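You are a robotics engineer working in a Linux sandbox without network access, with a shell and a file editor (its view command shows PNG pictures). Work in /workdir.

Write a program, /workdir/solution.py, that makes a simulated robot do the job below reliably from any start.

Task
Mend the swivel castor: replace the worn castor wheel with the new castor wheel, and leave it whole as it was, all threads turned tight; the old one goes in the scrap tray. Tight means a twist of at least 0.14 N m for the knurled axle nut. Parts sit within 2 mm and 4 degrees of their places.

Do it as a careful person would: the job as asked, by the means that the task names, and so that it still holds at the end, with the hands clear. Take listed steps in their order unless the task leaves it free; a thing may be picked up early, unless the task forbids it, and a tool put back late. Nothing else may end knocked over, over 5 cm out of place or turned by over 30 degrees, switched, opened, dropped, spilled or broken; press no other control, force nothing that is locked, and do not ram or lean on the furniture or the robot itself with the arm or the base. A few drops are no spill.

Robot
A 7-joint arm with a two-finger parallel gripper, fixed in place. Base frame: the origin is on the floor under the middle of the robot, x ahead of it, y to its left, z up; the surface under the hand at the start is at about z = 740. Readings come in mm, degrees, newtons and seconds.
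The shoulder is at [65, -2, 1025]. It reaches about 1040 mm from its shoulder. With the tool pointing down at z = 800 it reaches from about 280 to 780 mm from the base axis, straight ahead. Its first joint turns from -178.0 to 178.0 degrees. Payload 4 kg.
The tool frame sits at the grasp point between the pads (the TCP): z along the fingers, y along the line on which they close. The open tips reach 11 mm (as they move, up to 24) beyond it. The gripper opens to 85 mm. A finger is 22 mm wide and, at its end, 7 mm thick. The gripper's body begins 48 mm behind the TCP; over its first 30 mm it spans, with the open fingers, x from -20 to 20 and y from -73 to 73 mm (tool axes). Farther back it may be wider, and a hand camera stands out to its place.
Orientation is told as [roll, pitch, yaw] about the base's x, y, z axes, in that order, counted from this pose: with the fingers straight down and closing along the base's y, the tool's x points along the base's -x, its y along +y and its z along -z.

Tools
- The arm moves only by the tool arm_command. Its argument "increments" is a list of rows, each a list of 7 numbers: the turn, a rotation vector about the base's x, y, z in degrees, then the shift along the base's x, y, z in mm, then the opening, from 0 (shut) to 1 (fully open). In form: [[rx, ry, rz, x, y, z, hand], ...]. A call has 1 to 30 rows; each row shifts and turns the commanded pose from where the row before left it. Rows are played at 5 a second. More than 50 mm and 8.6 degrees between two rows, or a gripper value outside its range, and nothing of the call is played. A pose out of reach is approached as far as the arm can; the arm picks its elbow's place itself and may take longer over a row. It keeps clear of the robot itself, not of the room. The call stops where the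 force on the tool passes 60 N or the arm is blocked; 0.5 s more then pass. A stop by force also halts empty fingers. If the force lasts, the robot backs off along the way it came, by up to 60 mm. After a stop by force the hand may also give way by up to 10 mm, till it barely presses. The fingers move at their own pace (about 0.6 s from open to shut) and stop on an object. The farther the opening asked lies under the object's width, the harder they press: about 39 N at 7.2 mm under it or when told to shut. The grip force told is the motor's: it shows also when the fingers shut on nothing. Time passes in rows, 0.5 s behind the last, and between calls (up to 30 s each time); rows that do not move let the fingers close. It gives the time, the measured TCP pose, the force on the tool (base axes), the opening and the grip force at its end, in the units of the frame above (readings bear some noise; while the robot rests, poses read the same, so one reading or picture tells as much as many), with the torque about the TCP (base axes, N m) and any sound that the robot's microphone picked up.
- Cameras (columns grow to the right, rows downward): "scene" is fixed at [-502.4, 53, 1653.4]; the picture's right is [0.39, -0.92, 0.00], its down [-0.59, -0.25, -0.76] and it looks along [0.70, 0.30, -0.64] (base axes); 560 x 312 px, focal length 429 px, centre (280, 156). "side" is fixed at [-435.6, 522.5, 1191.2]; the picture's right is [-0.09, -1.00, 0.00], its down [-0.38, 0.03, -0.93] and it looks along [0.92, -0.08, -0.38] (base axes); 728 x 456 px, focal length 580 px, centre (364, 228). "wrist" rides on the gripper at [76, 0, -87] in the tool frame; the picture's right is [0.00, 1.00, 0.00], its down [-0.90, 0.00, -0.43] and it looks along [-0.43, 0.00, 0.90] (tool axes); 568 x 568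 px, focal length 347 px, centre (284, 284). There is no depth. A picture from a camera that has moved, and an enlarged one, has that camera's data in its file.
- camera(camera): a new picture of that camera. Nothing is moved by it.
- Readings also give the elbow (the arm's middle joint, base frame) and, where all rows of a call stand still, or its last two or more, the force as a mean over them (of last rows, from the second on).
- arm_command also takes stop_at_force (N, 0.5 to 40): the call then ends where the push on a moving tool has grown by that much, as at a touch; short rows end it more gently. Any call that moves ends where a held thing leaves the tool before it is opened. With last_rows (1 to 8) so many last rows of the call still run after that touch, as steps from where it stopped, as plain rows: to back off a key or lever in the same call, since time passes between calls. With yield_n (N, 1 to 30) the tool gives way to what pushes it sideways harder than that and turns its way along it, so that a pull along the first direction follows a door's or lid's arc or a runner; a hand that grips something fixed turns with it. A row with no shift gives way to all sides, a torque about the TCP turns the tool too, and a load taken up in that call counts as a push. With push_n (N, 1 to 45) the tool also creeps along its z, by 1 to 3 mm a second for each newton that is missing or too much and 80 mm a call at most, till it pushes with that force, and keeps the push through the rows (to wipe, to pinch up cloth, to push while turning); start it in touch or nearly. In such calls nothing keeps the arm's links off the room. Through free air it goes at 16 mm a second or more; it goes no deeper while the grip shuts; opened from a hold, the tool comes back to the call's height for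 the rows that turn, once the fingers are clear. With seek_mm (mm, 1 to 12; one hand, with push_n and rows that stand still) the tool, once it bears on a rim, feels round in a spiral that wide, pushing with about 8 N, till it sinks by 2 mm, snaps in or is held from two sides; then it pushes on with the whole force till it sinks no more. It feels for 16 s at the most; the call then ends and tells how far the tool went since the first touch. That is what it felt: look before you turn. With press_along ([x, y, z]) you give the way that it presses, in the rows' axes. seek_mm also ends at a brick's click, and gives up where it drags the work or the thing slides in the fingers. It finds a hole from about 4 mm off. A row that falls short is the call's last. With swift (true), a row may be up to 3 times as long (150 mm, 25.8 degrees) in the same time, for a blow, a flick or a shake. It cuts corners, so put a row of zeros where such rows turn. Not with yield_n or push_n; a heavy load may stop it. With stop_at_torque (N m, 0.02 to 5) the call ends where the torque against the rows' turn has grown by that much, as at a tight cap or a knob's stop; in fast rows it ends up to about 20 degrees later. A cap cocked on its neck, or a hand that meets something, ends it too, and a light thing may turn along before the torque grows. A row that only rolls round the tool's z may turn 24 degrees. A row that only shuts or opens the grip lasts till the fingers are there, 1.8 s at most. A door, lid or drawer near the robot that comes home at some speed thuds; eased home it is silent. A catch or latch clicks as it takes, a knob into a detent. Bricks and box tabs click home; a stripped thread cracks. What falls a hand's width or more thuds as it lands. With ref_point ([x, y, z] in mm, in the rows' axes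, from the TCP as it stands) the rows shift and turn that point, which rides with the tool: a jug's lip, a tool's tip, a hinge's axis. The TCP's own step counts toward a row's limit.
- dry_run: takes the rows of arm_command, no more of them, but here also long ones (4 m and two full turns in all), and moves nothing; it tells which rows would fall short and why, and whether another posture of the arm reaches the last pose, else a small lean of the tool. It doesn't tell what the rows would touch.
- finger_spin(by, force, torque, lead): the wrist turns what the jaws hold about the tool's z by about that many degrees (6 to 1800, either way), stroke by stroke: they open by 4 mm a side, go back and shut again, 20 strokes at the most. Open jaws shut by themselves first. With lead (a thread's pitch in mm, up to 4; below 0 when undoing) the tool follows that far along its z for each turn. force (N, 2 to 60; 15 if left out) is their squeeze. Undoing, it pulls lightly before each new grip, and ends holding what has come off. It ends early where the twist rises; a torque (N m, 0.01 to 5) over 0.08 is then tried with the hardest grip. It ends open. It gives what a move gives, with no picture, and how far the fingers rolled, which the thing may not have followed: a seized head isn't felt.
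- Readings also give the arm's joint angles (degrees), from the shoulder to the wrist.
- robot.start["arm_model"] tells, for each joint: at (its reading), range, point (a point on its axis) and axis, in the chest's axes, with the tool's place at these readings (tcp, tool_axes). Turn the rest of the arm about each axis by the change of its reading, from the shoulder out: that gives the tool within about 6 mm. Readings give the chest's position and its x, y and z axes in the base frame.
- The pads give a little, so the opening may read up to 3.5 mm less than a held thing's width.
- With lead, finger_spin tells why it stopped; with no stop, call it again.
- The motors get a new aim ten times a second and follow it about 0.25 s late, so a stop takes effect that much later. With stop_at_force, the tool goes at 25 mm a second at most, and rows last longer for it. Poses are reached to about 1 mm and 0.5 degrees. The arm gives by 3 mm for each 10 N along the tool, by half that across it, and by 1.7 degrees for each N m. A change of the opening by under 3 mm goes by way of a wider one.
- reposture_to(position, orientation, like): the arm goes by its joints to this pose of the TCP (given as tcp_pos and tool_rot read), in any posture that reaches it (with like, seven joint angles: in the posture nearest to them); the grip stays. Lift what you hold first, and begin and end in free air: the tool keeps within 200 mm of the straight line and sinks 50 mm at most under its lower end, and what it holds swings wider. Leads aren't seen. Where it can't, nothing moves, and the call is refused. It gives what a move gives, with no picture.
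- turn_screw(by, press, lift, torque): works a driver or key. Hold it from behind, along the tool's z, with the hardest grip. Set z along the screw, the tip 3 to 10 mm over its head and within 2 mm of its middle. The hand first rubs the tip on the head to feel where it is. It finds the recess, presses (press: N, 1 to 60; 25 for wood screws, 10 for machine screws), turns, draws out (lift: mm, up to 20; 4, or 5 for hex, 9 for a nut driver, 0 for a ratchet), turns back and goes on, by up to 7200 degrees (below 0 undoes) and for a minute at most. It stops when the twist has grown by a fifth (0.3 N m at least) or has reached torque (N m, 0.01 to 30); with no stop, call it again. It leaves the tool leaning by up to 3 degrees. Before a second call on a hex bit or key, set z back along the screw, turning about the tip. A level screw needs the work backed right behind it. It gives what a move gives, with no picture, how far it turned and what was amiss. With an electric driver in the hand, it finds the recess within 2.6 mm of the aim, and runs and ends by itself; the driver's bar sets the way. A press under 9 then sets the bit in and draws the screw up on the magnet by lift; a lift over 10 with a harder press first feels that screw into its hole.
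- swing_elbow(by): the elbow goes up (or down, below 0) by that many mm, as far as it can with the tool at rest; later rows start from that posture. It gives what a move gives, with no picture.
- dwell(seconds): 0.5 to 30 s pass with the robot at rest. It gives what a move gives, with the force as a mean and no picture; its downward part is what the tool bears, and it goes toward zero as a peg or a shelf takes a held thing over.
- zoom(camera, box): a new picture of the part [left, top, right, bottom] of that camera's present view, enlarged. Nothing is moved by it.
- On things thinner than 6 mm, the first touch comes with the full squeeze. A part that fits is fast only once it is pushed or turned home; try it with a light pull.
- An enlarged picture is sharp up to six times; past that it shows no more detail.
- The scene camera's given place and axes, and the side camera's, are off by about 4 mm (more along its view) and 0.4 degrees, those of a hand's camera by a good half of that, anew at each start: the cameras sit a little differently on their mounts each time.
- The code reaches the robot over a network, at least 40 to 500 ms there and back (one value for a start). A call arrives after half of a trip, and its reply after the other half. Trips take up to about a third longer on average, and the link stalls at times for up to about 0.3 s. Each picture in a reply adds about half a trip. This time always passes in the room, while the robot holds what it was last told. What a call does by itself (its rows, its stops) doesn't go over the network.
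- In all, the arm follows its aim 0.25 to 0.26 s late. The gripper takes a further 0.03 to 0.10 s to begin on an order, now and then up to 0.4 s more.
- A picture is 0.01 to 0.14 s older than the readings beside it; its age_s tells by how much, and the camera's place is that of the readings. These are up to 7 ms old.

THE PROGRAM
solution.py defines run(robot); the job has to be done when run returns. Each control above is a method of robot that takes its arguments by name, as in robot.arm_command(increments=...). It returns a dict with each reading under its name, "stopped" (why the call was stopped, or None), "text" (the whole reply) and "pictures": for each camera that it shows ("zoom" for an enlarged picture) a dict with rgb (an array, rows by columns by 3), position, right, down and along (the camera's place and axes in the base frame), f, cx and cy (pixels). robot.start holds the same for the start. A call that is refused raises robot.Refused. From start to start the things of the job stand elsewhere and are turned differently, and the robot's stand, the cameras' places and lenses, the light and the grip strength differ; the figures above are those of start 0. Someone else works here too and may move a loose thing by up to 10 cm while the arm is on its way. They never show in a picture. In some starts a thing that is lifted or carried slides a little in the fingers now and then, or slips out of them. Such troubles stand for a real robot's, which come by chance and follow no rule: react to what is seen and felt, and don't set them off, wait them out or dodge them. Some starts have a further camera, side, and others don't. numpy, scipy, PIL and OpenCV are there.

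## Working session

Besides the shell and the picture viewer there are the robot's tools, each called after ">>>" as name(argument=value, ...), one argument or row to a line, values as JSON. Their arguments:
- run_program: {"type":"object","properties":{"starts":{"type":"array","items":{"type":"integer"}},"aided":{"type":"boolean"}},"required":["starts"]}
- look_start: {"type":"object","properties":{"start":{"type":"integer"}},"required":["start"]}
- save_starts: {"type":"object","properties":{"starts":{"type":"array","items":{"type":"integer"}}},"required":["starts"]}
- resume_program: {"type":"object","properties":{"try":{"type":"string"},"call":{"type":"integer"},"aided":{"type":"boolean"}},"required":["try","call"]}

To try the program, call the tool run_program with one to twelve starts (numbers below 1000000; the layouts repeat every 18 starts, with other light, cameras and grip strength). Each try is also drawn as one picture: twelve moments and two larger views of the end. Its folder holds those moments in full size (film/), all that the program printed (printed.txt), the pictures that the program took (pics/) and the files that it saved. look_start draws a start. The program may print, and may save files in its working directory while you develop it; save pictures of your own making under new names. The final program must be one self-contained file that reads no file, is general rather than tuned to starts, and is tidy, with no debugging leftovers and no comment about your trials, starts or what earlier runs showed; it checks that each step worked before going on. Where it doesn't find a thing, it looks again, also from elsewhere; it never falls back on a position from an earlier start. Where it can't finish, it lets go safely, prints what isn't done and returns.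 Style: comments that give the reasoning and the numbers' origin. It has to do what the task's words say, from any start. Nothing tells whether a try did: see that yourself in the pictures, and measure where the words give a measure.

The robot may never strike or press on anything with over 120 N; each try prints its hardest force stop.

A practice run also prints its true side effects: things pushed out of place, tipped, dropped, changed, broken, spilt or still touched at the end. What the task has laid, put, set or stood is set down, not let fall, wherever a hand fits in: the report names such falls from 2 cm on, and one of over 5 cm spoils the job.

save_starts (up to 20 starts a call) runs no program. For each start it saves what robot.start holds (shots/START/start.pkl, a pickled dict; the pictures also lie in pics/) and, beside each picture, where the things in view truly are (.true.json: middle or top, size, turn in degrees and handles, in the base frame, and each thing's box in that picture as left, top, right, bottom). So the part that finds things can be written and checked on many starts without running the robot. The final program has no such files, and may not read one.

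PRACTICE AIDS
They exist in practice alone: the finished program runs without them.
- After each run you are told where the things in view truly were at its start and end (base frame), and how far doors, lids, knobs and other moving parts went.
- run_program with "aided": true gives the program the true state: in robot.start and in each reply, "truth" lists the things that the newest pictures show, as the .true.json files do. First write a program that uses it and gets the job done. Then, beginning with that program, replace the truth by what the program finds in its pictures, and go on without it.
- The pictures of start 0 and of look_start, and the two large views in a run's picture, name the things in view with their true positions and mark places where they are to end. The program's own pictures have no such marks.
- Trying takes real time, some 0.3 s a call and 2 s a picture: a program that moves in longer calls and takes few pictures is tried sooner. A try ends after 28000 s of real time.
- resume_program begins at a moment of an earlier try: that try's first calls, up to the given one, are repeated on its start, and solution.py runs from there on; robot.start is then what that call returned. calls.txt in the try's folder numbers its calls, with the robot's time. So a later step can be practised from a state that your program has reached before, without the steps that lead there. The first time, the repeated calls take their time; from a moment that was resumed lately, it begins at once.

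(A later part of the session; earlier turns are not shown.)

```bash
cd /workdir && cat src/60_job.py
```

```text
# ---------------------------------------------------------------------------- the job

PITCH = 1.25            # M8
THREAD_TURNS = 6.3      # from the thread's start to the nut's seat
TIGHT = 0.14            # the task's figure
SURELY_TIGHT = 0.2      # TIGHT and three times the noise of a torque reading
HOVER = 50.0            # TCP above a part's top for a look: the part then shows clear of the fingers
LOW = 38.0              # a part this high over the table clears the tray's rim and all loose parts
TALL = 400.0            # the height assumed for unknown things
LOOKOUT = 290.0         # TCP above the table; three pictures from there cover 300 mm all round
ALOFT = 85.0            # TCP above the cap at which the hand may lean, whatever it holds
MAPPED = 330.0          # radius of the table's plan
HOPELESS = 250.0        # the cost of a grip that is sure to run into something
TRIES = 8


def sight(view, part, guess, shift, rise=0.0, lean=0.0, least=0.6):
    """The part's pose near the guess, or None if it isn't there. The right part bears out 0.7 or
    more of its edges and a wrong one up to 0.55; colour settles the doubtful cases. The cap's
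    plain outline fits any hub, so it always needs its colour."""
    pose = fit(view, part.edges, guess, shift, rise, lean)
    tints, seen = view.tints(pose.ring(part.face))
    coloured = seen.any() and tint_error(np.median(tints[seen], 0), part.tint) < 1.5 * TINT_SLACK
    unmistakable = pose.support > 0.75 and part is not CAP
    near = length(pose.top - guess.top) < 1.5 * (shift + rise)
    facing = angle(pose.axis, unit(view.place - pose.top)) < 70       # edge-on circles fit any line
    return pose if near and facing and (unmistakable or coloured and pose.support > least) else None


def sight_castor(view, top):
    """The whole castor, cap and all, within the 35 mm by which a fixed camera may misplace it."""
    pose = fit(view, CASTOR_EDGES, Pose(top, UP), 35, 35)
    return pose if pose.support > 0.5 and sight(view, CAP, pose, 2, least=0.3) else None


class Job:
    def __init__(self, robot):
        self.arm = Arm(robot)
        self.eyes = Eyes(robot, self.arm)
        self.table = STATED_TABLE
        self.top = at_height(self.arm.tcp, self.table + CASTOR_HEIGHT)      # of the cap on its axle
        self.upright = self.arm.tool    # the tool's working pose
        self.where = {}                 # the last known pose of each part that isn't held or lost
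        self.tray = None
        self.spots = None               # a plan of the table
        self.known = self.relief = None     # for each spot: is it known what is there, and how high is that?
        self.blocked = []               # spots where something was felt after all
        self.barred = []                # grips on the way to which the hand met something

    # ---- getting to know the place

    def find_castor(self):
        """A red patch counts only if an enlarged picture shows a whole castor of the right size
        round it, as printed pictures of castors have red caps too. Between looks the hand draws
        back and turns: that frees the fixed cameras' view and shows the wrist camera another side."""
        arm, eyes = self.arm, self.eyes
        area = plan(np.array([300.0, 0.0, self.top[2] - CAP.height / 3]), 750)
        for last_joint in math.copysign(1, arm.last_joint) * np.array([90, 20, -50, -120, 0]):
            for camera in eyes.frames:
                for spot in blobs(eyes.picture(camera), CAP.tint, CAP.radius, area):
                    pose = sight_castor(eyes.close_up(spot, 90, camera), spot)
                    if pose:
                        return pose.top
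            arm.rise(self.table + 340)
            inward = unit(at_height(SHOULDER - arm.aim, 0)) * np.clip(apart(arm.aim, SHOULDER) - 330, 0, 60)
            arm.unwind(arm.aim + inward, last_joint)
        raise Setback("no castor in sight")

    def feel_cap(self, start, force):
        """The height of the cap's top, felt with shut fingers from `start` mm above. The aim lies
        1 mm deeper for each newton, since the arm gives by about 0.7."""
        tips = self.top + tip_reach(0) * UP
        self.arm.move(tips + start * UP, self.upright)
        self.arm.jaws(0)
        if not self.arm.move(tips - (start + force) * UP, speed=10, force=force):
            raise Setback("the cap can't be felt")
        return self.arm.tcp[2] - tip_reach(0)

    def survey(self):
        """Finds the axle, calibrates the wrist camera and maps the table."""
        arm, eyes = self.arm, self.eyes
        arm.jaws(FULL_OPENING)
        top = self.find_castor()
        # At +-90 degrees the last joint is far from its stops and the camera is beside the hand,
        # not between it and whatever stands behind the work.
        turns = [pointing_down(top, math.copysign(a, a * arm.last_joint)) for a in (90, 0, -90)]
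        self.upright = turns[0]
        lookout = self.table + LOOKOUT
        arm.unwind(at_height(SHOULDER + 400 * unit(top - SHOULDER), lookout), math.copysign(90, arm.last_joint))
        overviews, close_ups = [], []
        for tool in turns:
            arm.move(within_reach(at_height(top, lookout), 25), tool)
            overviews.append(eyes.picture())
            close_ups.append(eyes.close_up(top, 85))
            pose = sight_castor(close_ups[-1], top)
            if not pose:
                raise Setback("the castor doesn't show from above")
            top = pose.top
        # The cap from three sides, far, near and from straight above: enough to tell the camera's
        # place on the hand from its tilt and from the cap's own place.
        for tool, back in zip(turns[::-1] + turns[:1], (0, 0, 0, WRIST_PLACE[0])):
            arm.move(top + HOVER * UP - back * tool[:, 0], tool)
            close_ups.append(eyes.close_up(top, 55))
        self.top = eyes.calibrate(close_ups, top)
        self.top[2] = self.feel_cap(12, 3)
        arm.rise(self.top[2] + HOVER)
        self.top = eyes.calibrate(close_ups, self.top, felt=True)
        self.table = self.top[2] - CASTOR_HEIGHT
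        self.where = {part: self.seat(part) for part in (CAP, NUT, GUARD, BEARING, WORN)}
        self.map_table(overviews)

    def map_table(self, views):
        """Finds the tray, the new wheel and the bare wood."""
        middle = at_height(self.top, self.table)
        self.eyes.cast = colour_cast(views, middle)
        for view in views:
            view.remount(self.eyes.mount)
            view.cast = self.eyes.cast
        self.tray = self.spot_tray(views, middle + TRAY_RIM * UP, 480)
        self.spots = plan(middle, MAPPED + 10)
        castor, tray = self.distances(middle), self.distances(self.tray)
        bare = bare_wood(views, self.spots) & (castor < MAPPED)
        # What is neither wood, castor nor tray may be tall, unless the arm has come in over it.
        ahead, aside, _ = np.moveaxis((self.spots - middle) @ rotation(azimuth(middle) * UP), -1, 0)
        self.known = bare | (castor < 150) | (tray < 120)
        self.relief = np.select([bare, castor < 75, tray < 120, castor < 150, (ahead < 0) & (abs(aside) < 230)],
                                [0, PLATE_HEIGHT, TRAY_RIM, BRACKET_HEIGHT, LOW], TALL)
        self.where[NEW] = self.search(NEW)
        under_wheel = self.distances(self.where[NEW].top) < NEW.radius + 12
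        self.known[under_wheel], self.relief[under_wheel] = True, 0

    def spot_tray(self, views, near, half):
        tray = find_tray(views, near, half)
        if tray is None:
            tray = find_tray([self.eyes.picture("scene")], near, half)
        if tray is None:
            raise Setback("no scrap tray in sight")
        return tray

    def distances(self, point):
        return np.linalg.norm((self.spots - point)[..., :2], axis=-1)

    def free_spots(self, part):
        """Bare spots, best first: near the castor, with room for the open fingers (48 mm to each
        side), and with the hand's camera clear of the table's edge and of unknown things."""
        need = max(part.radius + 15, 48)
        things = [(pose.top, max(other.radius, 48 + part.radius - need)) for other, pose in self.where.items()]
        things += [(spot, 40) for spot in self.blocked] + [(self.top, NEW.radius + 15)]
        room = np.min([clearance(self.relief == 0)] + [self.distances(at) - size for at, size in things], axis=0)
        fits = (room > part.radius + 8) & (abs(self.distances(SHOULDER) - 490) < 190)       # in easy reach
        cost = (self.distances(self.top) + 30 * np.maximum(need - room, 0)
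                + 3 * np.maximum(CAMERA_REACH - clearance(self.known), 0))
        spots = peaks(fits / (1 + cost), self.spots, 40, 0, 20)
        if not spots:
            raise Setback(f"no free spot for the {part.name}")
        return spots

    def crowding(self, part, grip):
        """How deep the open hand would dip into things, summed over its points."""
        local, pose = hand_points(grip.opening), self.where.get(part)
        if grip.plain:
            # The camera's line of sight to the collar's foot has to be free as well.
            foot = [part.width / 2, 0, stand_off(part) + part.body[0][3]]
            local = np.vstack([local, np.linspace(foot, WRIST_PLACE, 60)[3:]])
        points = grip.tcp + local @ grip.tool.T
        cells = np.rint((points - self.spots[0, 0]) / CELL).astype(int).clip(0, len(self.spots) - 1)
        ground = self.table + self.relief[cells[:, 1], cells[:, 0]]
        berth = np.where(local[:, 2] > -45, 2, 10)          # behind the fingers the points are sparse
        bodies = [(other.body, at) for other, at in self.where.items() if other is not part]
        dips = [depth_in(body, at, points) + berth for body, at in bodies + [(AXLE, self.seat(CAP))]]
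        if pose:
            # The relief is coarse; round the part the ground can't be higher than its foot.
            beside = np.linalg.norm((points - pose.middle(part))[:, :2], axis=1) < part.radius + 25
            lowest = max(pose.middle(part)[2] - stature(part, pose.axis), self.table)
            ground[beside] = np.minimum(ground[beside], lowest)
            if not grip.plain:
                shut = grip.tcp + hand_points(grip.width) @ grip.tool.T
                dips += [depth_in(part.body, pose, points), depth_in(part.body, pose, shut), lowest + 1 - shut[:, 2]]
        return np.clip(dips + [ground - points[:, 2]], 0, 5).sum()

    def best(self, part, grips):
        """The cheapest of these grips, counting crowding and earlier failures too."""
        best, least = None, math.inf
        for grip in sorted(grips, key=lambda grip: grip.cost):
            stations = grip.tcp, at_height(grip.tcp, self.top[2] + (35 if grip.plain else ALOFT))
            if grip.cost < least and all(comfortable(tcp, grip.tool) for tcp in stations):
                failures = sum(length(grip.tcp - old.tcp) < 15 and abs(grip.tool[:, 1] @ old.tool[:, 1]) > 0.9
                               and angle(grip.tool[:, 2], old.tool[:, 2]) < 12 for old in self.barred)
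                cost = grip.cost + 2 * self.crowding(part, grip) + 60 * failures
                if cost < least:
                    best, least = replace(grip, cost=cost), cost
        return best

    def choose_grip(self, part):
        pose = self.where[part]
        plain = plain_grips(part, pose, self.upright)
        grip = self.best(part, plain)
        if not grip or grip.cost > 30 and not self.on_axle(pose):
            grip = self.best(part, plain + askew_grips(part, pose))
        if not grip or grip.cost > HOPELESS and not self.on_axle(pose):
            del self.where[part]        # it may have been mistaken
            raise Setback(f"the {part.name} is out of reach")
        return grip

    # ---- finding a part

    def seat(self, part):
        return Pose(self.top - part.seat * UP, UP)

    def on_axle(self, pose):
        return apart(pose.top, self.top) < 3

    def resting(self, part, pose, eye):
        """A picture tells distance worst, so a part that is found about level and about at the
        height of the table, the tray's floor or its seat is taken to stand right on that."""
        if not pose or pose.tilt > (10 if self.on_axle(pose) else 5):
            return pose
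        level = self.table + part.height + (TRAY_FLOOR if apart(pose.top, self.tray) < TRAY_SIDE / 2 else 0)
        if self.on_axle(pose):
            level = self.seat(part).top[2]
        step, ray = level - pose.top[2], eye - pose.top
        # The shadow round a part's foot makes it look smaller, and so up to 4 mm too low.
        return Pose(pose.top + (ray * step / ray[2] if -2 < step < 6 else 0), UP, pose.support)

    def look(self, part, guess, shift):
        """The upright part, if it is still near the guess. The axle hides some edges of what is on it."""
        view = self.eyes.close_up(guess.top, part.radius + 16)
        shift, least = (1, 0.35) if self.on_axle(guess) else (shift, 0.6)
        any_height = sight(view, part, guess, shift, 3, least=least)
        least = max(least, 0.85 * any_height.support) if any_height else least
        return self.resting(part, sight(view, part, guess, shift, least=least) or any_height, view.place)

    def circle(self, point, height):
        """Takes the camera round the point, clear of all that may be tall, and pauses three times."""
        roomy = (clearance(self.relief < TALL) > CAMERA_REACH) | (self.distances(self.top) < 5)
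        centre = within_reach(self.spots[roomy][self.distances(point)[roomy].argmin()] + height * UP, 25)
        self.arm.rise(self.top[2] + ALOFT)
        self.arm.hand = 1.0
        for last_joint in math.copysign(1, self.arm.last_joint) * np.array([110, 0, -110]):
            self.arm.move(centre, pointing_down(centre, last_joint))
            yield

    def examine(self, part, spot, eye, reach=0.0):
        """The part's likeliest pose on the line from that spot of the table to the eye, or up to
        `reach` beside it. So wide a space is gone through in tiles of the part's size."""
        ray, spread = unit(eye - spot) * CASTOR_HEIGHT, 0.8 * part.radius + 6
        views = [self.eyes.close_up(spot + ray / 2, part.radius + max(spread, reach) + 25)
                 for _ in self.circle(spot, 180)]
        scatter = np.random.default_rng(0).uniform(-1, 1, (20000, 3))
        places = spot + (0.5 + 0.6 * scatter[:, 2:]) * ray + scatter * [spread, spread, 0]
        count = max(math.ceil(reach / spread), 1)
        steps = (2 * np.arange(count) + 1 - count) * reach / count
        poses = [fit_fallen(views, part, places + [x, y, 0], self.table) for x, y in product(steps, steps)]
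        twins = [known for other, known in self.where.items() if other.edges == part.edges]
        poses = [pose for pose in poses if all(length(pose.top - twin.top) > 20 for twin in twins)]
        return max(poses, key=lambda pose: pose.support, default=Pose(spot, UP))

    def leads(self, part):
        """Arguments for examine(), likeliest first: wood that something has come to cover, patches of
< truncated lines 260-273 >
...) for rank, spot in enumerate(spots)]
        leads = []
        for _, spot, eye in sorted(ranked, key=lambda lead: lead[0]):
            if all(apart(spot, lead[0]) > part.radius / 2 + 6 for lead in leads):
                leads.append((spot, eye))
        return leads[:2] + [(at_height(self.top, self.table), self.top, NEW.radius)] + leads[2:]

    def search(self, part):
        """The true pose has a support of 0.75 or more, unless it is partly hidden; other things
        reach 0.65."""
        poses = []
        for lead in self.leads(part):
            poses.append(self.examine(part, *lead))
            if poses[-1].support > 0.72:
                break
        pose = max(poses, key=lambda pose: pose.support)
        if pose.support < 0.55:
            raise Setback(f"the {part.name} is nowhere to be seen")
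        return self.resting(part, pose, pose.top + UP)

    def locate(self, part):
        """Ends above the part and tells a plain grip for it. A part that allows none, because it has
        tumbled or is hemmed in, is first moved."""
        for _ in range(5):
            if part not in self.where:
                self.where[part] = self.search(part)
            grip = self.choose_grip(part)
            if not grip.plain:
                self.retrieve(part, grip)
                continue
            guess, clear = self.where.pop(part), self.top[2] + 35
            hover = guess.top + HOVER * UP
            self.arm.hand = part.opening / FULL_OPENING
            self.arm.move(at_height(hover, max(hover[2], clear)), grip.tool, over=clear)
            self.approach(grip, hover)
            pose = self.look(part, guess, 10)
            if pose:
                self.where[part] = pose
                return grip
        raise Setback(f"the {part.name} doesn't stand where it can be gripped")

    # ---- handling a part

    def approach(self, grip, tcp):
        """Feels its way to a point on the way to a grip; a touch bars that grip."""
        if length(tcp - self.arm.aim) > 3 and self.arm.move(tcp, force=5) and length(tcp - self.arm.tcp) > 2:
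            self.barred.append(grip)
            raise Setback("the hand met something")

    def seize(self, part, grip):
        arm = self.arm
        arm.jaws(0)
        width = arm.opening
        if abs(width - grip.width) > 3.5:
            arm.jaws(max(grip.opening, min(width + 10, FULL_OPENING)))
            raise Setback(f"the jaws shut to {width:.0f} mm, which is not the {part.name}")
        arm.held, arm.held_width = part, width

    def retrieve(self, part, grip):
        """Takes a part in an askew grip and puts it on a free spot, as nearly upright as the arm can
        turn it. A tilt of up to 60 degrees rights itself; an overturned part needs two goes."""
        arm, high = self.arm, self.top[2] + ALOFT
        pose = self.where.pop(part)
        placing = self.best(part, placings(part, pose, grip, self.free_spots(part)))
        if not placing:
            raise Setback(f"no way to stand the {part.name} up")
        start = grip.tcp - 25 * grip.tool[:, 2]
        arm.hand = grip.opening / FULL_OPENING
        arm.travel(at_height(start, high), grip.tool)
        self.approach(grip, start)
        self.approach(grip, grip.tcp)
        self.barred.append(grip)        # should the part still lie there afterwards
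        self.seize(part, grip)
        arm.move(start + 20 * UP, force=25)
        arm.travel(at_height(placing.tcp, high), placing.tool)
        if not arm.move(placing.tcp + 5 * UP, force=4):
            arm.move(placing.tcp - 12 * UP, speed=10, force=3)
        axis = placing.tool @ (pose.axis @ grip.tool)
        if part is GUARD and angle(axis, UP) > 65:
            # Standing on its thin rim it pivots between the pads, so it can be drawn on to 60 degrees.
            draw = (0.5 - axis[2]) * unit(at_height(axis, 0)) + 0.13 * UP
            arm.move(arm.aim - part.radius * draw, force=15)
        arm.held = None
        arm.jaws(grip.opening)
        arm.move(arm.aim - 25 * placing.tool[:, 2] + 5 * UP, force=10)

    def pick(self, part, grip):
        arm, pose = self.arm, self.where[part]
        mounted = self.on_axle(pose)
        # A last look with the tips just above it: someone may have moved it meanwhile.
        self.approach(grip, pose.top + (tip_reach(part.width) + 6) * UP)
        again = self.look(part, pose, 4)
        if not again or apart(again.top, pose.top) > 2:
            raise Setback(f"the {part.name} has moved")
        pose = Pose(at_height(self.top, again.top[2]), UP) if mounted else again
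        grasp = pose.top + stand_off(part) * UP
        self.approach(grip, grasp)
        arm.settle(grasp, grip.tool)
        if mounted and part is NUT:
            self.unscrew(pose)
        self.seize(part, grip)
        del self.where[part]
        if mounted:
            stuck = arm.move(at_height(grasp, self.carry_height(part)), self.upright, force=25)
        else:
            stuck = arm.move(grasp + 10 * UP, force=25)
        if stuck:
            arm.move(grasp, force=5)
            self.release(part, pose)
            raise Setback(f"the {part.name} doesn't come free")

    def carry_height(self, part):
        """TCP height at which the held part clears the axle even if it hangs askew by 10 degrees."""
        return self.top[2] + 0.17 * part.radius + part.height + stand_off(part)

    def carry(self, part, foot):
        """Takes the held part, no higher than needed, to where its underside is at that point."""
        tcp = within_reach(foot + (part.height + stand_off(part)) * UP, 15)
        self.arm.move(tcp, self.upright, speed=150, over=self.carry_height(part))

    def gauge(self, part):
        """Sees how the held part sits in the fingers and turns it level if it has slid.
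        Returns the step from its top to the TCP, or None if it can't be made out."""
        arm = self.arm
        for _ in range(3):
            guess = Pose(arm.tcp + stand_off(part) * arm.tool[:, 2], -arm.tool[:, 2])
            view = self.eyes.close_up(guess.top, min(part.radius, 30) + 14)
            arm.check_hold()
            pose = sight(view, part, guess, 3, 4, 5, least=0.7) or sight(view, part, guess, 8, 10, 30)
            if not pose:
                return None
            if pose.tilt < 2.5:
                return arm.tcp - pose.top
            level = tipping(pose.axis, UP)
            arm.settle(pose.top + level @ (arm.tcp - pose.top), level @ arm.tool)
        return None

    def release(self, part, pose):
        self.arm.held = None
        self.arm.jaws(part.opening)
        self.where[part] = pose

    def set_down(self, part, spot):
        """Stands the held part on the spot; it lets go only on feeling the surface at its height."""
        self.carry(part, spot + LOW * UP)
        arm, offset = self.arm, self.gauge(part)
        if offset is None:
            offset = stand_off(part) * UP
        # If the part has slid up past the finger tips, it is they that touch.
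        offset[2] = max(offset[2], tip_reach(part.width) - part.height)
        goal = within_reach(spot + part.height * UP + offset, 15)
        touched = arm.move(goal + 4 * UP, force=4) or arm.move(goal - 8 * UP, speed=10, force=4)
        if not touched or abs(arm.tcp[2] - goal[2]) > 3:
            self.blocked.append(spot)
            raise Setback(f"the {part.name} came to rest {arm.tcp[2] - goal[2]:.0f} mm off its height")
        self.release(part, Pose(goal - offset, UP))

    def confirm(self, part):
        """Checks that the part is where it was left."""
        pose = self.where[part]
        self.arm.move(within_reach(pose.top + HOVER * UP, 5))
        if not self.look(part, pose, 10):
            raise Setback(f"the {part.name} isn't where it was left")

    def back_off(self):
        """After a setback: stands a held part on the table and lifts the hand clear."""
        if self.arm.held:
            self.set_down(self.arm.held, self.free_spots(self.arm.held)[0])
        self.arm.rise(self.top[2] + 70)

    def let_go(self):
        """The last resort: lowers a held part till it rests on anything, opens and lifts the hand."""
        if self.arm.held:
            self.arm.move(at_height(self.arm.aim, self.table + 15), force=4)
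            self.arm.held = None
            self.arm.jaws(min(self.arm.opening + 15, FULL_OPENING))
        self.arm.rise(self.top[2] + 130)

    # ---- the nut and the cap

    def unscrew(self, pose):
        # A nut that has dropped onto the thread's start catches there till it is turned in a little.
        if pose.top[2] > self.seat(NUT).top[2] + PITCH * (THREAD_TURNS - 1):
            self.arm.spin(90, force=30, lead=PITCH, torque=TIGHT)
        for _ in range(4):          # a call of finger_spin makes two to three turns
            stop = self.arm.spin(-1800, force=30, lead=-PITCH, torque=0.5)
            if stop:
                break
        if "come off" not in stop:
            self.arm.jaws(NUT.opening)
            raise Setback(f"the nut doesn't come off: {stop or 'it goes on turning'}")

    def screw_home(self):
        """Runs the held nut down till it is tight, then measures the twist that it holds."""
        arm = self.arm
        arm.held, self.where[NUT] = None, self.seat(NUT)
        rolled = 0
        for _ in range(5):
            stop = arm.spin(1800, force=30, lead=PITCH, torque=1.25 * TIGHT)
            rolled += arm.reply.get("fingers rolled", 0)
            if stop or rolled > 360 * (THREAD_TURNS + 1):      # a weak grip slips before it stops
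                break
        # The rest is done by hand, in steps that add at most 0.25 N m. Weak fingers slip round
        # the nut and bite once in 30 degrees, so the steps may have to go that far.
        arm.jaws(0)
        twists = [0.0]
        while twists[-1] < SURELY_TIGHT and len(twists) < 100:
            twists.append(arm.twist(0.4))
        arm.jaws(NUT.opening)
        arm.rise(self.top[2] + 40)
        twist = twists[-1] if twists[-1] >= SURELY_TIGHT else np.convolve(twists, np.ones(3) / 3).max()
        if twist < TIGHT:
            raise Setback(f"the nut holds only {twist:.2f} N m")
        print(f"The nut holds {twist:.2f} N m.")

    def press_cap(self):
        """The cap snaps on at 8 to 13 N; it must then stand as high as it did at first."""
        self.arm.rise(self.top[2] + 32)
        proud = self.feel_cap(8, 20) - self.top[2]
        self.arm.rise(self.top[2] + HOVER)
        if proud > 0.5:
            raise Setback(f"the cap stands {proud:.1f} mm too high")

    # ---- the steps

    def take_off(self, part):
        grip = self.locate(part)
        if self.where[part].top[2] > self.table + part.height + 2:      # else it stands on the table
            spot = self.free_spots(part)[0]
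            self.pick(part, grip)
            self.set_down(part, spot)
            self.confirm(part)

    def scrap(self, part):
        self.pick(part, self.locate(part))
        # The tray is looked at again past the held wheel, since it may have been moved.
        for _ in range(3):
            self.carry(part, at_height(self.tray, self.table + TRAY_FLOOR + LOW))
            view = self.eyes.picture()
            held = Pose(self.arm.tcp, UP)
            view.hide(np.vstack([held.ring(part.radius + 3, depth) for depth in (12, 42)]))
            tray = self.spot_tray([view], self.tray, 240)
            if apart(tray, self.tray) < 10:
                break
            self.tray = tray
        self.set_down(part, at_height(self.tray, self.table + TRAY_FLOOR))
        self.confirm(part)
        self.arm.rise(self.top[2] + ALOFT)
        self.tray = self.spot_tray([self.eyes.picture()], self.tray, 240)
        if apart(self.where[part].top, self.tray) > 40:         # in a corner of the tray it is 35 mm off
            raise Setback(f"the {part.name} isn't in the tray")

    def put_on(self, part):
        arm, seat = self.arm, self.seat(part)
        self.pick(part, self.locate(part))
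        # The nut stops on the thread's start, 8 mm over its seat, and the cap on its snap ring.
        stops_at = {NUT: 9.5, CAP: 5.0}.get(part, 1.5)
        self.carry(part, self.top + 0.17 * part.radius * UP)
        offset = self.gauge(part)
        if offset is None:
            raise Setback(f"the {part.name} can't be made out in the fingers")
        # Tips that reach too far would land first, and the nut is spun about the tool's axis.
        skew = length(offset[:2]) > 1.2 or angle(-arm.tool[:, 2], UP) > 2
        if not -1.5 < offset[2] - stand_off(part) < 3.5 or part is NUT and skew:
            raise Setback(f"the {part.name} doesn't sit right in the fingers")
        goal = seat.top + offset
        start = self.top[2] - AXLE_TIP + 4 + part.height + offset[2]
        # Each move ends up to 1.5 mm off by chance, a little more than the chamfers take up.
        for _ in range(5):
            arm.settle(at_height(goal, start))
            touched = arm.move(goal - 8 * UP, speed=5 if part is NUT else 15, force=4)
            proud = arm.tcp[2] - goal[2]
            if touched and proud < stops_at:
                break
            start = arm.tcp[2] + 4
            arm.move(at_height(arm.aim, start), force=25)
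        else:
            arm.move(at_height(arm.aim, self.carry_height(part)), force=25)
            raise Setback(f"the {part.name} stops {proud:.0f} mm over its seat")
        if part is NUT:
            self.screw_home()
        else:
            arm.move(goal - 18 * UP, speed=10, force=15 if part is CAP else 8)
            self.release(part, seat)
        if part is CAP:
            self.press_cap()
        self.confirm(part)


def run(robot):
    job = Job(robot)
    stack = (CAP, NUT, GUARD, BEARING)
    steps = [("find the castor, the new wheel and the tray", job.survey, ())]
    steps += [(f"take off the {part.name}", job.take_off, (part,)) for part in stack]
    steps += [("put the worn wheel in the scrap tray", job.scrap, (WORN,))]
    steps += [(f"fit the {part.name}", job.put_on, (part,)) for part in (NEW, *reversed(stack))]

    def succeeds(name, step, parts=()):
        try:
            step(*parts)
        except (Setback, robot.Refused) as trouble:
            print(f"Trying to {name}: {trouble}.")
            return False
        return True

    def gets_done(step):
        job.blocked, job.barred = [], []
        for _ in range(TRIES):
            if succeeds(*step):
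                return True
            if not any(succeeds("clear the hand", job.back_off) for _ in range(2)):
                succeeds("let go", job.let_go)
        return False

    while steps and gets_done(steps[0]):
        del steps[0]
    succeeds("let go", job.let_go)
    if steps:
        print("Not done: " + "; ".join(name for name, _, _ in steps) + ".")
    else:
        print("The castor is mended and the worn wheel is in the scrap tray.")
```

```bash
cd /workdir && sed -n 255,290p src/60_job.py; cat src/00_doc.py src/10_head.py src/20_parts.py src/25_hand.py
```

```text
        poses = [pose for pose in poses if all(length(pose.top - twin.top) > 20 for twin in twins)]
        return max(poses, key=lambda pose: pose.support, default=Pose(spot, UP))

    def leads(self, part):
        """Arguments for examine(), likeliest first: wood that something has come to cover, patches of
        the part's colour, and the castor, on which colour is no guide."""
        views = [self.eyes.picture() for _ in self.circle(self.top, LOOKOUT)]
        vacant = np.all([self.distances(pose.top) > other.radius + 3 for other, pose in self.where.items()
                         if not self.on_axle(pose)], axis=0)
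        seen = np.any([view.tints(self.spots)[1] for view in views], axis=0)
        covered = vacant & seen & (self.relief == 0) & ~bare_wood(views, self.spots)
        ranked = [(rank - 0.5, spot, spot + UP)
                  for rank, spot in enumerate(peaks(clearance(covered), self.spots, 2 * part.radius, 3, 3))]
        # Seen from the side, the bearing shows only its steel.
        tints = [(part.tint, clearance(~self.known) < part.radius + 20)]
        tints += [(GREY, self.known)] if part is BEARING else []
        for view, (tint, allowed) in product(views, tints):
            spots = blobs(view, tint, part.radius, self.spots, allowed & vacant)
            ranked += [(rank, spot, view.place) for rank, spot in enumerate(spots)]
        leads = []
        for _, spot, eye in sorted(ranked, key=lambda lead: lead[0]):
            if all(apart(spot, lead[0]) > part.radius / 2 + 6 for lead in leads):
                leads.append((spot, eye))
        return leads[:2] + [(at_height(self.top, self.table), self.top, NEW.radius)] + leads[2:]

    def search(self, part):
        """The true pose has a support of 0.75 or more, unless it is partly hidden; other things
        reach 0.65."""
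        poses = []
        for lead in self.leads(part):
            poses.append(self.examine(part, *lead))
            if poses[-1].support > 0.72:
                break
        pose = max(poses, key=lambda pose: pose.support)
        if pose.support < 0.55:
            raise Setback(f"the {part.name} is nowhere to be seen")
"""Mends the swivel castor: the worn wheel goes to the scrap tray, the new one takes its place.

The castor lies on its side with the axle upright, so its parts form a stack: wheel, bearing,
thread guard, knurled nut, hub cap. They come off from the top, wait on bare spots of the table
and go back in reverse order.

Colour only tells where to look. Poses come from fitting the parts' circular edges to enlarged
wrist pictures, after the wrist camera has been calibrated on the cap. Every step begins by
looking for its part and ends with a check, so a step that goes wrong (a part was moved, slid or
fell) is simply begun again.

Units are mm, degrees, N and N m; positions are in the base frame.
"""
import math
from dataclasses import dataclass, replace
from functools import lru_cache
from itertools import product

import cv2
import numpy as np
from scipy.optimize import least_squares
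from scipy.spatial.transform import Rotation

UP = np.array([0.0, 0.0, 1.0])


class Setback(Exception):
    """A step did not work out; the text says what was seen or felt."""


def unit(v):
    return v / np.maximum(np.linalg.norm(v, axis=-1, keepdims=True), 1e-9)


def length(v):
    return float(np.linalg.norm(v))


def apart(a, b):
    """The level distance between two points."""
    return length(a[:2] - b[:2])


def at_height(point, z):
    return np.array([point[0], point[1], z])


def angle(a, b):
    """Degrees between two unit vectors."""
    return math.degrees(math.atan2(length(np.cross(a, b)), a @ b))


def rotation(vector):
    return Rotation.from_rotvec(vector, degrees=True).as_matrix()


def tipping(a, b):
    """The smallest rotation that takes direction a to direction b."""
    return rotation(unit(np.cross(a, b)) * angle(a, b))


# ---------------------------------------------------------------------------- the things

# Sizes are the things' own dimensions, measured in calibrated wrist pictures and by touch.
# A tint is (log red/green, log green/blue), which does not depend on brightness.
WOOD, YELLOW, GREY = (0.18, 0.37), (0.2, 1.15), (0.01, 0.05)
STATED_TABLE = 740.0        # only a first guess: the height is then measured by touch
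CASTOR_HEIGHT = 85.8        # from the table to the top of the cap
AXLE_TIP = 6.5              # below the top of the cap
PLATE_HEIGHT, BRACKET_HEIGHT = 6.0, 62.0        # the castor's stand; the bracket is behind the wheel
TRAY_SIDE, TRAY_RIM, TRAY_FLOOR = 150.0, 32.0, 4.0

# A body consists of rings: (inner radius, outer radius, depth of top, depth of foot).
AXLE = ((0, 5, AXLE_TIP, 57), (0, 18, 57, CASTOR_HEIGHT))

# An edge is (radius, depth below the part's top, radius of its rounding, visible arc). Arcs are
# bearings from the side that faces the camera: a wall's foot shows only on the near side, and a
# rounded rim makes a sharp outline only on the far side.
ALL, NEAR, FAR = (0, 180), (0, 55), (90, 180)


@dataclass(frozen=True)
class Part:
    name: str
    body: tuple             # its first ring is the collar by which it is normally gripped
    bite: float             # how far the tips go down that collar: 1 to 2 mm short of its foot
    opening: float          # of the jaws on their way down
    seat: float             # depth of its top below the cap's top when all is assembled
    tint: tuple
    face: float             # the radius at which its top shows that tint
    edges: tuple
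    underside: tuple = ()   # its edges when it is turned over; none if both sides are alike

    @property
    def width(self):
        return 2 * self.body[0][1]

    @property
    def radius(self):
        return max(ring[1] for ring in self.body)

    @property
    def height(self):
        return max(ring[3] for ring in self.body)


CAP = Part("hub cap", body=((0, 17, 0, 17.4),), bite=15, opening=50, seat=0, tint=(0.85, -0.08), face=8,
           edges=((16.9, 3.45, 2.5, FAR), (17.0, 17.45, 0, NEAR)),
           underside=((16.9, 0, 0, ALL), (13.3, 0, 0, ALL), (16.9, 14, 2.5, NEAR)))
NUT = Part("axle nut", body=((0, 11.25, 0, 12),), bite=10.2, opening=40, seat=5.7, tint=(0.14, 0.75), face=8,
           edges=((10.8, 0.1, 0, (0, 110)), (10.85, 0.15, 0.5, (120, 180)), (4.9, 0, 0, ALL),
                  (4.3, 0.8, 0, (60, 180)), (11.5, 11.4, 0, NEAR)))
GUARD = Part("thread guard", body=((0, 17.5, 0, 8), (0, 36, 8, 10)), bite=6, opening=50, seat=17.9,
             tint=GREY, face=11,
             edges=((4.5, 0.4, 0, ALL), (17.4, 1.25, 1, FAR), (17.4, 7.8, 0, NEAR),
                    (35.8, 9.8, 0, NEAR), (35.6, 8.3, 0, FAR)),
             underside=((35.7, 0, 0, ALL), (13.9, 0, 0, ALL), (4.5, 7.3, 0, ALL)))
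BEARING = Part("bearing", body=((0, 13, 0, 7.5), (0, 10.2, 7.5, 13)), bite=7, opening=42, seat=20.8,
               tint=(0.62, 0.52), face=9.5,
               edges=((12.3, 0, 0, (0, 110)), (12.9, 0.75, 0, ALL), (10.9, 0, 0, ALL), (8.15, 0, 0, ALL),
                      (6.4, 0.6, 0, ALL), (12.9, 7.5, 0, NEAR)),
               underside=((9.3, 0, 0, ALL), (7.1, 0, 0, ALL), (6.4, 0.6, 0, (60, 180)), (10.2, 5.5, 0, NEAR),
                          (12.3, 5.4, 0, (0, 110)), (12.9, 12.3, 0, NEAR)))
NEW = Part("new wheel", body=((0, 17.25, 0, 28), (17.25, 36.8, 11, 17), (36.8, 50.5, 0, 28)),
           bite=10.2, opening=44, seat=28.7, tint=GREY, face=14,
           edges=((16.9, 0, 0, ALL), (11.3, 0, 0, ALL), (10.3, 1, 0, ALL), (17.4, 11, 0, NEAR),
                  (36.8, 0.2, 0, ALL), (39.8, 0.2, 0, ALL), (49.7, 6.5, 6, FAR), (49.7, 21.5, 6, NEAR)))
WORN = replace(NEW, name="worn wheel", tint=(0.08, 0.14))

# The whole castor shows its cap, and the wheel's rim and tyre outside the guard.
CASTOR_EDGES = CAP.edges + tuple((radius, depth + WORN.seat, rounding, arc)
                                 for radius, depth, rounding, arc in WORN.edges if radius > GUARD.radius)


@dataclass
class Pose:
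    top: np.ndarray         # the middle of the part's upper face
    axis: np.ndarray        # the normal of that face
    support: float = 0.0    # the share of the part's visible edges that the picture bears out

    @property
    def tilt(self):
        return angle(self.axis, UP)

    def middle(self, part):
        return self.top - part.height / 2 * self.axis

    def ring(self, radius, depth=0.0):
        """Points on a circle round the axis."""
        turns = np.radians(np.arange(0, 360, 10))
        return (self.top - depth * self.axis
                + radius * np.c_[np.cos(turns), np.sin(turns)] @ np.linalg.svd(self.axis[None])[2][1:])


def stature(part, axes):
    """How high the part's middle is above its lowest point, for one axis or many."""
    cos = axes[..., 2]
    return np.max([outer * np.sqrt(np.maximum(1 - cos ** 2, 0)) + (depth - part.height / 2) * cos
                   for _, outer, *depths in part.body for depth in depths], axis=0)


def depth_in(body, pose, points):
    """How far points are inside a body; outside, this is negative."""
    depth = (pose.top - points) @ pose.axis
    radius = np.linalg.norm(points - pose.top + depth[:, None] * pose.axis, axis=1)
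    return np.max([np.min([radius - (inner or -outer), outer - radius, depth - top, foot - depth], axis=0)
                   for inner, outer, top, foot in body], axis=0)


# ---------------------------------------------------------------------------- the robot's shape

# From the arm's model: the wrist lies 308 mm behind the TCP.
SHOULDER, UPPER_ARM, FOREARM, WRIST_BACK = np.array([60.0, 0.0, 1025.0]), 421.0, 314.0, 308.0
WRIST_REACH = UPPER_ARM + FOREARM
TOOL_DOWN = np.diag([-1.0, 1.0, -1.0])
FULL_OPENING = 85.0
CAMERA_REACH = 105.0        # from the tool's axis
# How far the tool may lean at the table, with the camera on its upper side and on its lower side.
MOST_LEAN, MOST_LEAN_CAMERA_DOWN = 70, 45

# The wrist camera in the tool frame, as stated: its place, and right/down/along as columns.
WRIST_PLACE = np.array([75.7, 0.0, -86.5])
WRIST_AXES = np.array([[0.0, 1.0, 0.0], [-0.9032, 0.0, -0.4292], [-0.4292, 0.0, 0.9032]]).T


def tip_reach(opening):
    """How far the finger tips reach beyond the TCP. They ride on parallel links; links
    of 57.5 mm give the stated 11 mm when open and 24 mm when shut."""
    return math.sqrt(57.5 ** 2 - (opening / 2 - 5.5) ** 2) - 33.45


def hand_blocks(opening):
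    """Convex blocks round each finger's pad and links, the palm, the wrist and the camera. A block
    is a row of cross-sections, given as (least x, most x, inner y, outer y, z) for one half of the
    hand and returned as their corners."""
    half, tip = opening / 2, tip_reach(opening)
    pad = [(-8, 8, half, half + 7.5, tip), (-11.3, 11.3, half, half + 8.5, tip - 3),
           (-11.3, 11.3, half, half + 8.5, tip - 38)]
    lower_link = [(-7, 7, half + 7, half + 14, tip - 6), (-9, 9, half + 7, half + 17, tip - 38)]
    upper_link = [(-14, 14, half + 9, half + 26, tip - 34), (-20, 20, half + 4, half + 42, tip - 55),
                  (-20, 20, 22, 75, -52)]
    palm = [(-21, 21, 0, 75, -50), (-38, 38, 0, 75, -78)]
    wrist = [(-38, 38, 0, 38, -90), (-46, 46, 0, 40, -150), (-46, 46, 0, 46, -WRIST_BACK - 30)]
    camera = [(45, 95, 0, 45, -80), (45, 95, 0, 45, -105)]
    return [np.array([[[(x, side * y, z) for y in (inner, outer)] for x in (least, most)]
                      for least, most, inner, outer, z in block])
            for block in (pad, lower_link, upper_link, palm, wrist, camera) for side in (-1, 1)]


@lru_cache
def hand_points(opening):
    """Points (tool frame) all through the hand."""
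    grids = [np.linspace(a, b, 5) for block in hand_blocks(opening) for a, b in zip(block, block[1:])]
    grids = [np.linspace(grid[:, 0], grid[:, 1], 4) for grid in grids]
    return np.vstack([np.linspace(grid[:, :, 0], grid[:, :, 1], 3).reshape(-1, 3) for grid in grids])


def azimuth(point):
    return math.degrees(math.atan2(point[1] - SHOULDER[1], point[0] - SHOULDER[0]))


def pointing_down(point, last_joint):
    """The upright tool pose over that point in which the last joint has about that angle."""
    return rotation(UP * (azimuth(point) - 180 + last_joint)) @ TOOL_DOWN


def lean_of(tool):
    return angle(-tool[:, 2], UP)


def straightened(tool):
    return tipping(-tool[:, 2], UP) @ tool


def within_reach(tcp, spare):
    """The nearest place at that height that the upright tool reaches with some mm to spare."""
    limit = math.sqrt((WRIST_REACH - spare) ** 2 - (tcp[2] + WRIST_BACK - SHOULDER[2]) ** 2)
    return at_height(SHOULDER + (tcp - SHOULDER) * min(1, limit / apart(tcp, SHOULDER)), tcp[2])


def comfortable(tcp, tool):
    """Whether, with the elbow up, the arm is neither stretched nor folded and the last two joints
    keep clear of their stops (117 and 175 degrees)."""
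    reach = tcp - WRIST_BACK * tool[:, 2] - SHOULDER
    span = length(reach)
    if not 270 < span < WRIST_REACH - 25:
        return False
    sideways = unit(np.cross(UP, reach))
    droop = math.degrees(math.acos((span ** 2 + FOREARM ** 2 - UPPER_ARM ** 2) / (2 * span * FOREARM)))
    forearm = rotation(sideways * droop) @ unit(reach)
    bend = angle(forearm, tool[:, 2])
    if abs(sideways @ tool[:, 2]) < 0.12:           # within the arm's plane the wrist bends either way
        return bend < 105 and angle(sideways, -tool[:, 1]) < 145
    return 20 < bend < 105 and angle(unit(np.cross(forearm, tool[:, 2])), -tool[:, 1]) < 145


@dataclass
class Grip:
    tcp: np.ndarray
    tool: np.ndarray
    width: float            # of what is between the pads
    opening: float          # of the jaws before they shut, and after they let go
    cost: float
    plain: bool = False     # straight from above, on the collar of a part that stands upright


def stand_off(part):
    """How far the TCP is above the top of a part in the plain grip."""
    return tip_reach(part.width) - part.bite


def plain_grips(part, pose, upright):
    """The plain grip in all its turns, the less turned the cheaper."""
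    return [Grip(pose.top + stand_off(part) * UP, rotation(turn * UP) @ upright, part.width, part.opening,
                 abs(turn) / 50, plain=True) for turn in range(-180, 180, 15) if not pose.tilt]


def askew_grips(part, pose):
    """Grips across any diameter of the part, with the fingers at any slant to its axis. All cost
    more than a plain grip. Lean adds to that, as does a bite that is shallow, off-centre or not
    on the collar, and most of all the tilt that leaning the hand can't take out afterwards."""
    level = unit(np.cross(UP, pose.axis) + [1e-3, 0, 0])
    grips = []
    for turn, slant in product(range(0, 360, 15), range(-180, 180, 5)):
        across = rotation(turn * pose.axis) @ level
        along = rotation(slant * across) @ -pose.axis
        tool = Rotation.from_matrix(np.c_[np.cross(across, along), across, along]).as_matrix()
        if lean_of(tool) > MOST_LEAN_CAMERA_DOWN or abs(across[2]) > 0.35:
            continue
        tilt_left = max(abs(slant) - (MOST_LEAN if pose.axis @ tool[:, 0] > 0 else MOST_LEAN_CAMERA_DOWN), 0)
        cost = 25 + 0.15 * lean_of(tool) + 0.1 * abs(slant) + 0.5 * tilt_left + 30 * abs(across[2])
        for (inner, outer, top, foot), past, aside in product(part.body, (0, 2, 4, 7, 10), (-6, 0, 6)):
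            # The pads meet the ring at most 6 mm down; the tips go `past` that point.
            down = min((foot - top) / 2, 6)
            bite = past + down * abs(pose.axis @ along)
            if bite > 2.5 and not inner:
                tcp = pose.top - (top + down) * pose.axis + tool @ [aside, 0, past - tip_reach(2 * outer)]
                opening = min(2 * outer + part.opening - part.width, FULL_OPENING)
                grips.append(Grip(tcp, tool, 2 * outer, opening, cost + 80 / bite + abs(aside) / 2 + 15 * (top > 0)))
    return grips


def placings(part, pose, grip, spots):
    """Ways to put a part, so gripped, on one of the spots: the more upright it ends, the cheaper."""
    middle, axis = (pose.middle(part) - grip.tcp) @ grip.tool, pose.axis @ grip.tool
    options = []
    for turn, lean in product(range(-180, 180, 15), range(-MOST_LEAN, MOST_LEAN + 1, 5)):
        tool = rotation(turn * UP) @ straightened(grip.tool) @ rotation([0, lean, 0])
        step = stature(part, tool @ axis) * UP - tool @ middle
        # Where a finger tip would land first, the part has that far to fall.
        fall = max(-(step + hand_blocks(grip.width)[0] @ tool.T)[..., 2].min(), 0)
        cost = angle(tool @ axis, UP) + 0.2 * abs(lean) + 3 * fall + abs(turn) / 50
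        options += [replace(grip, tcp=spot + step + fall * UP, tool=tool, cost=cost + rank / 2)
                    for rank, spot in enumerate(spots)]
    return options
```

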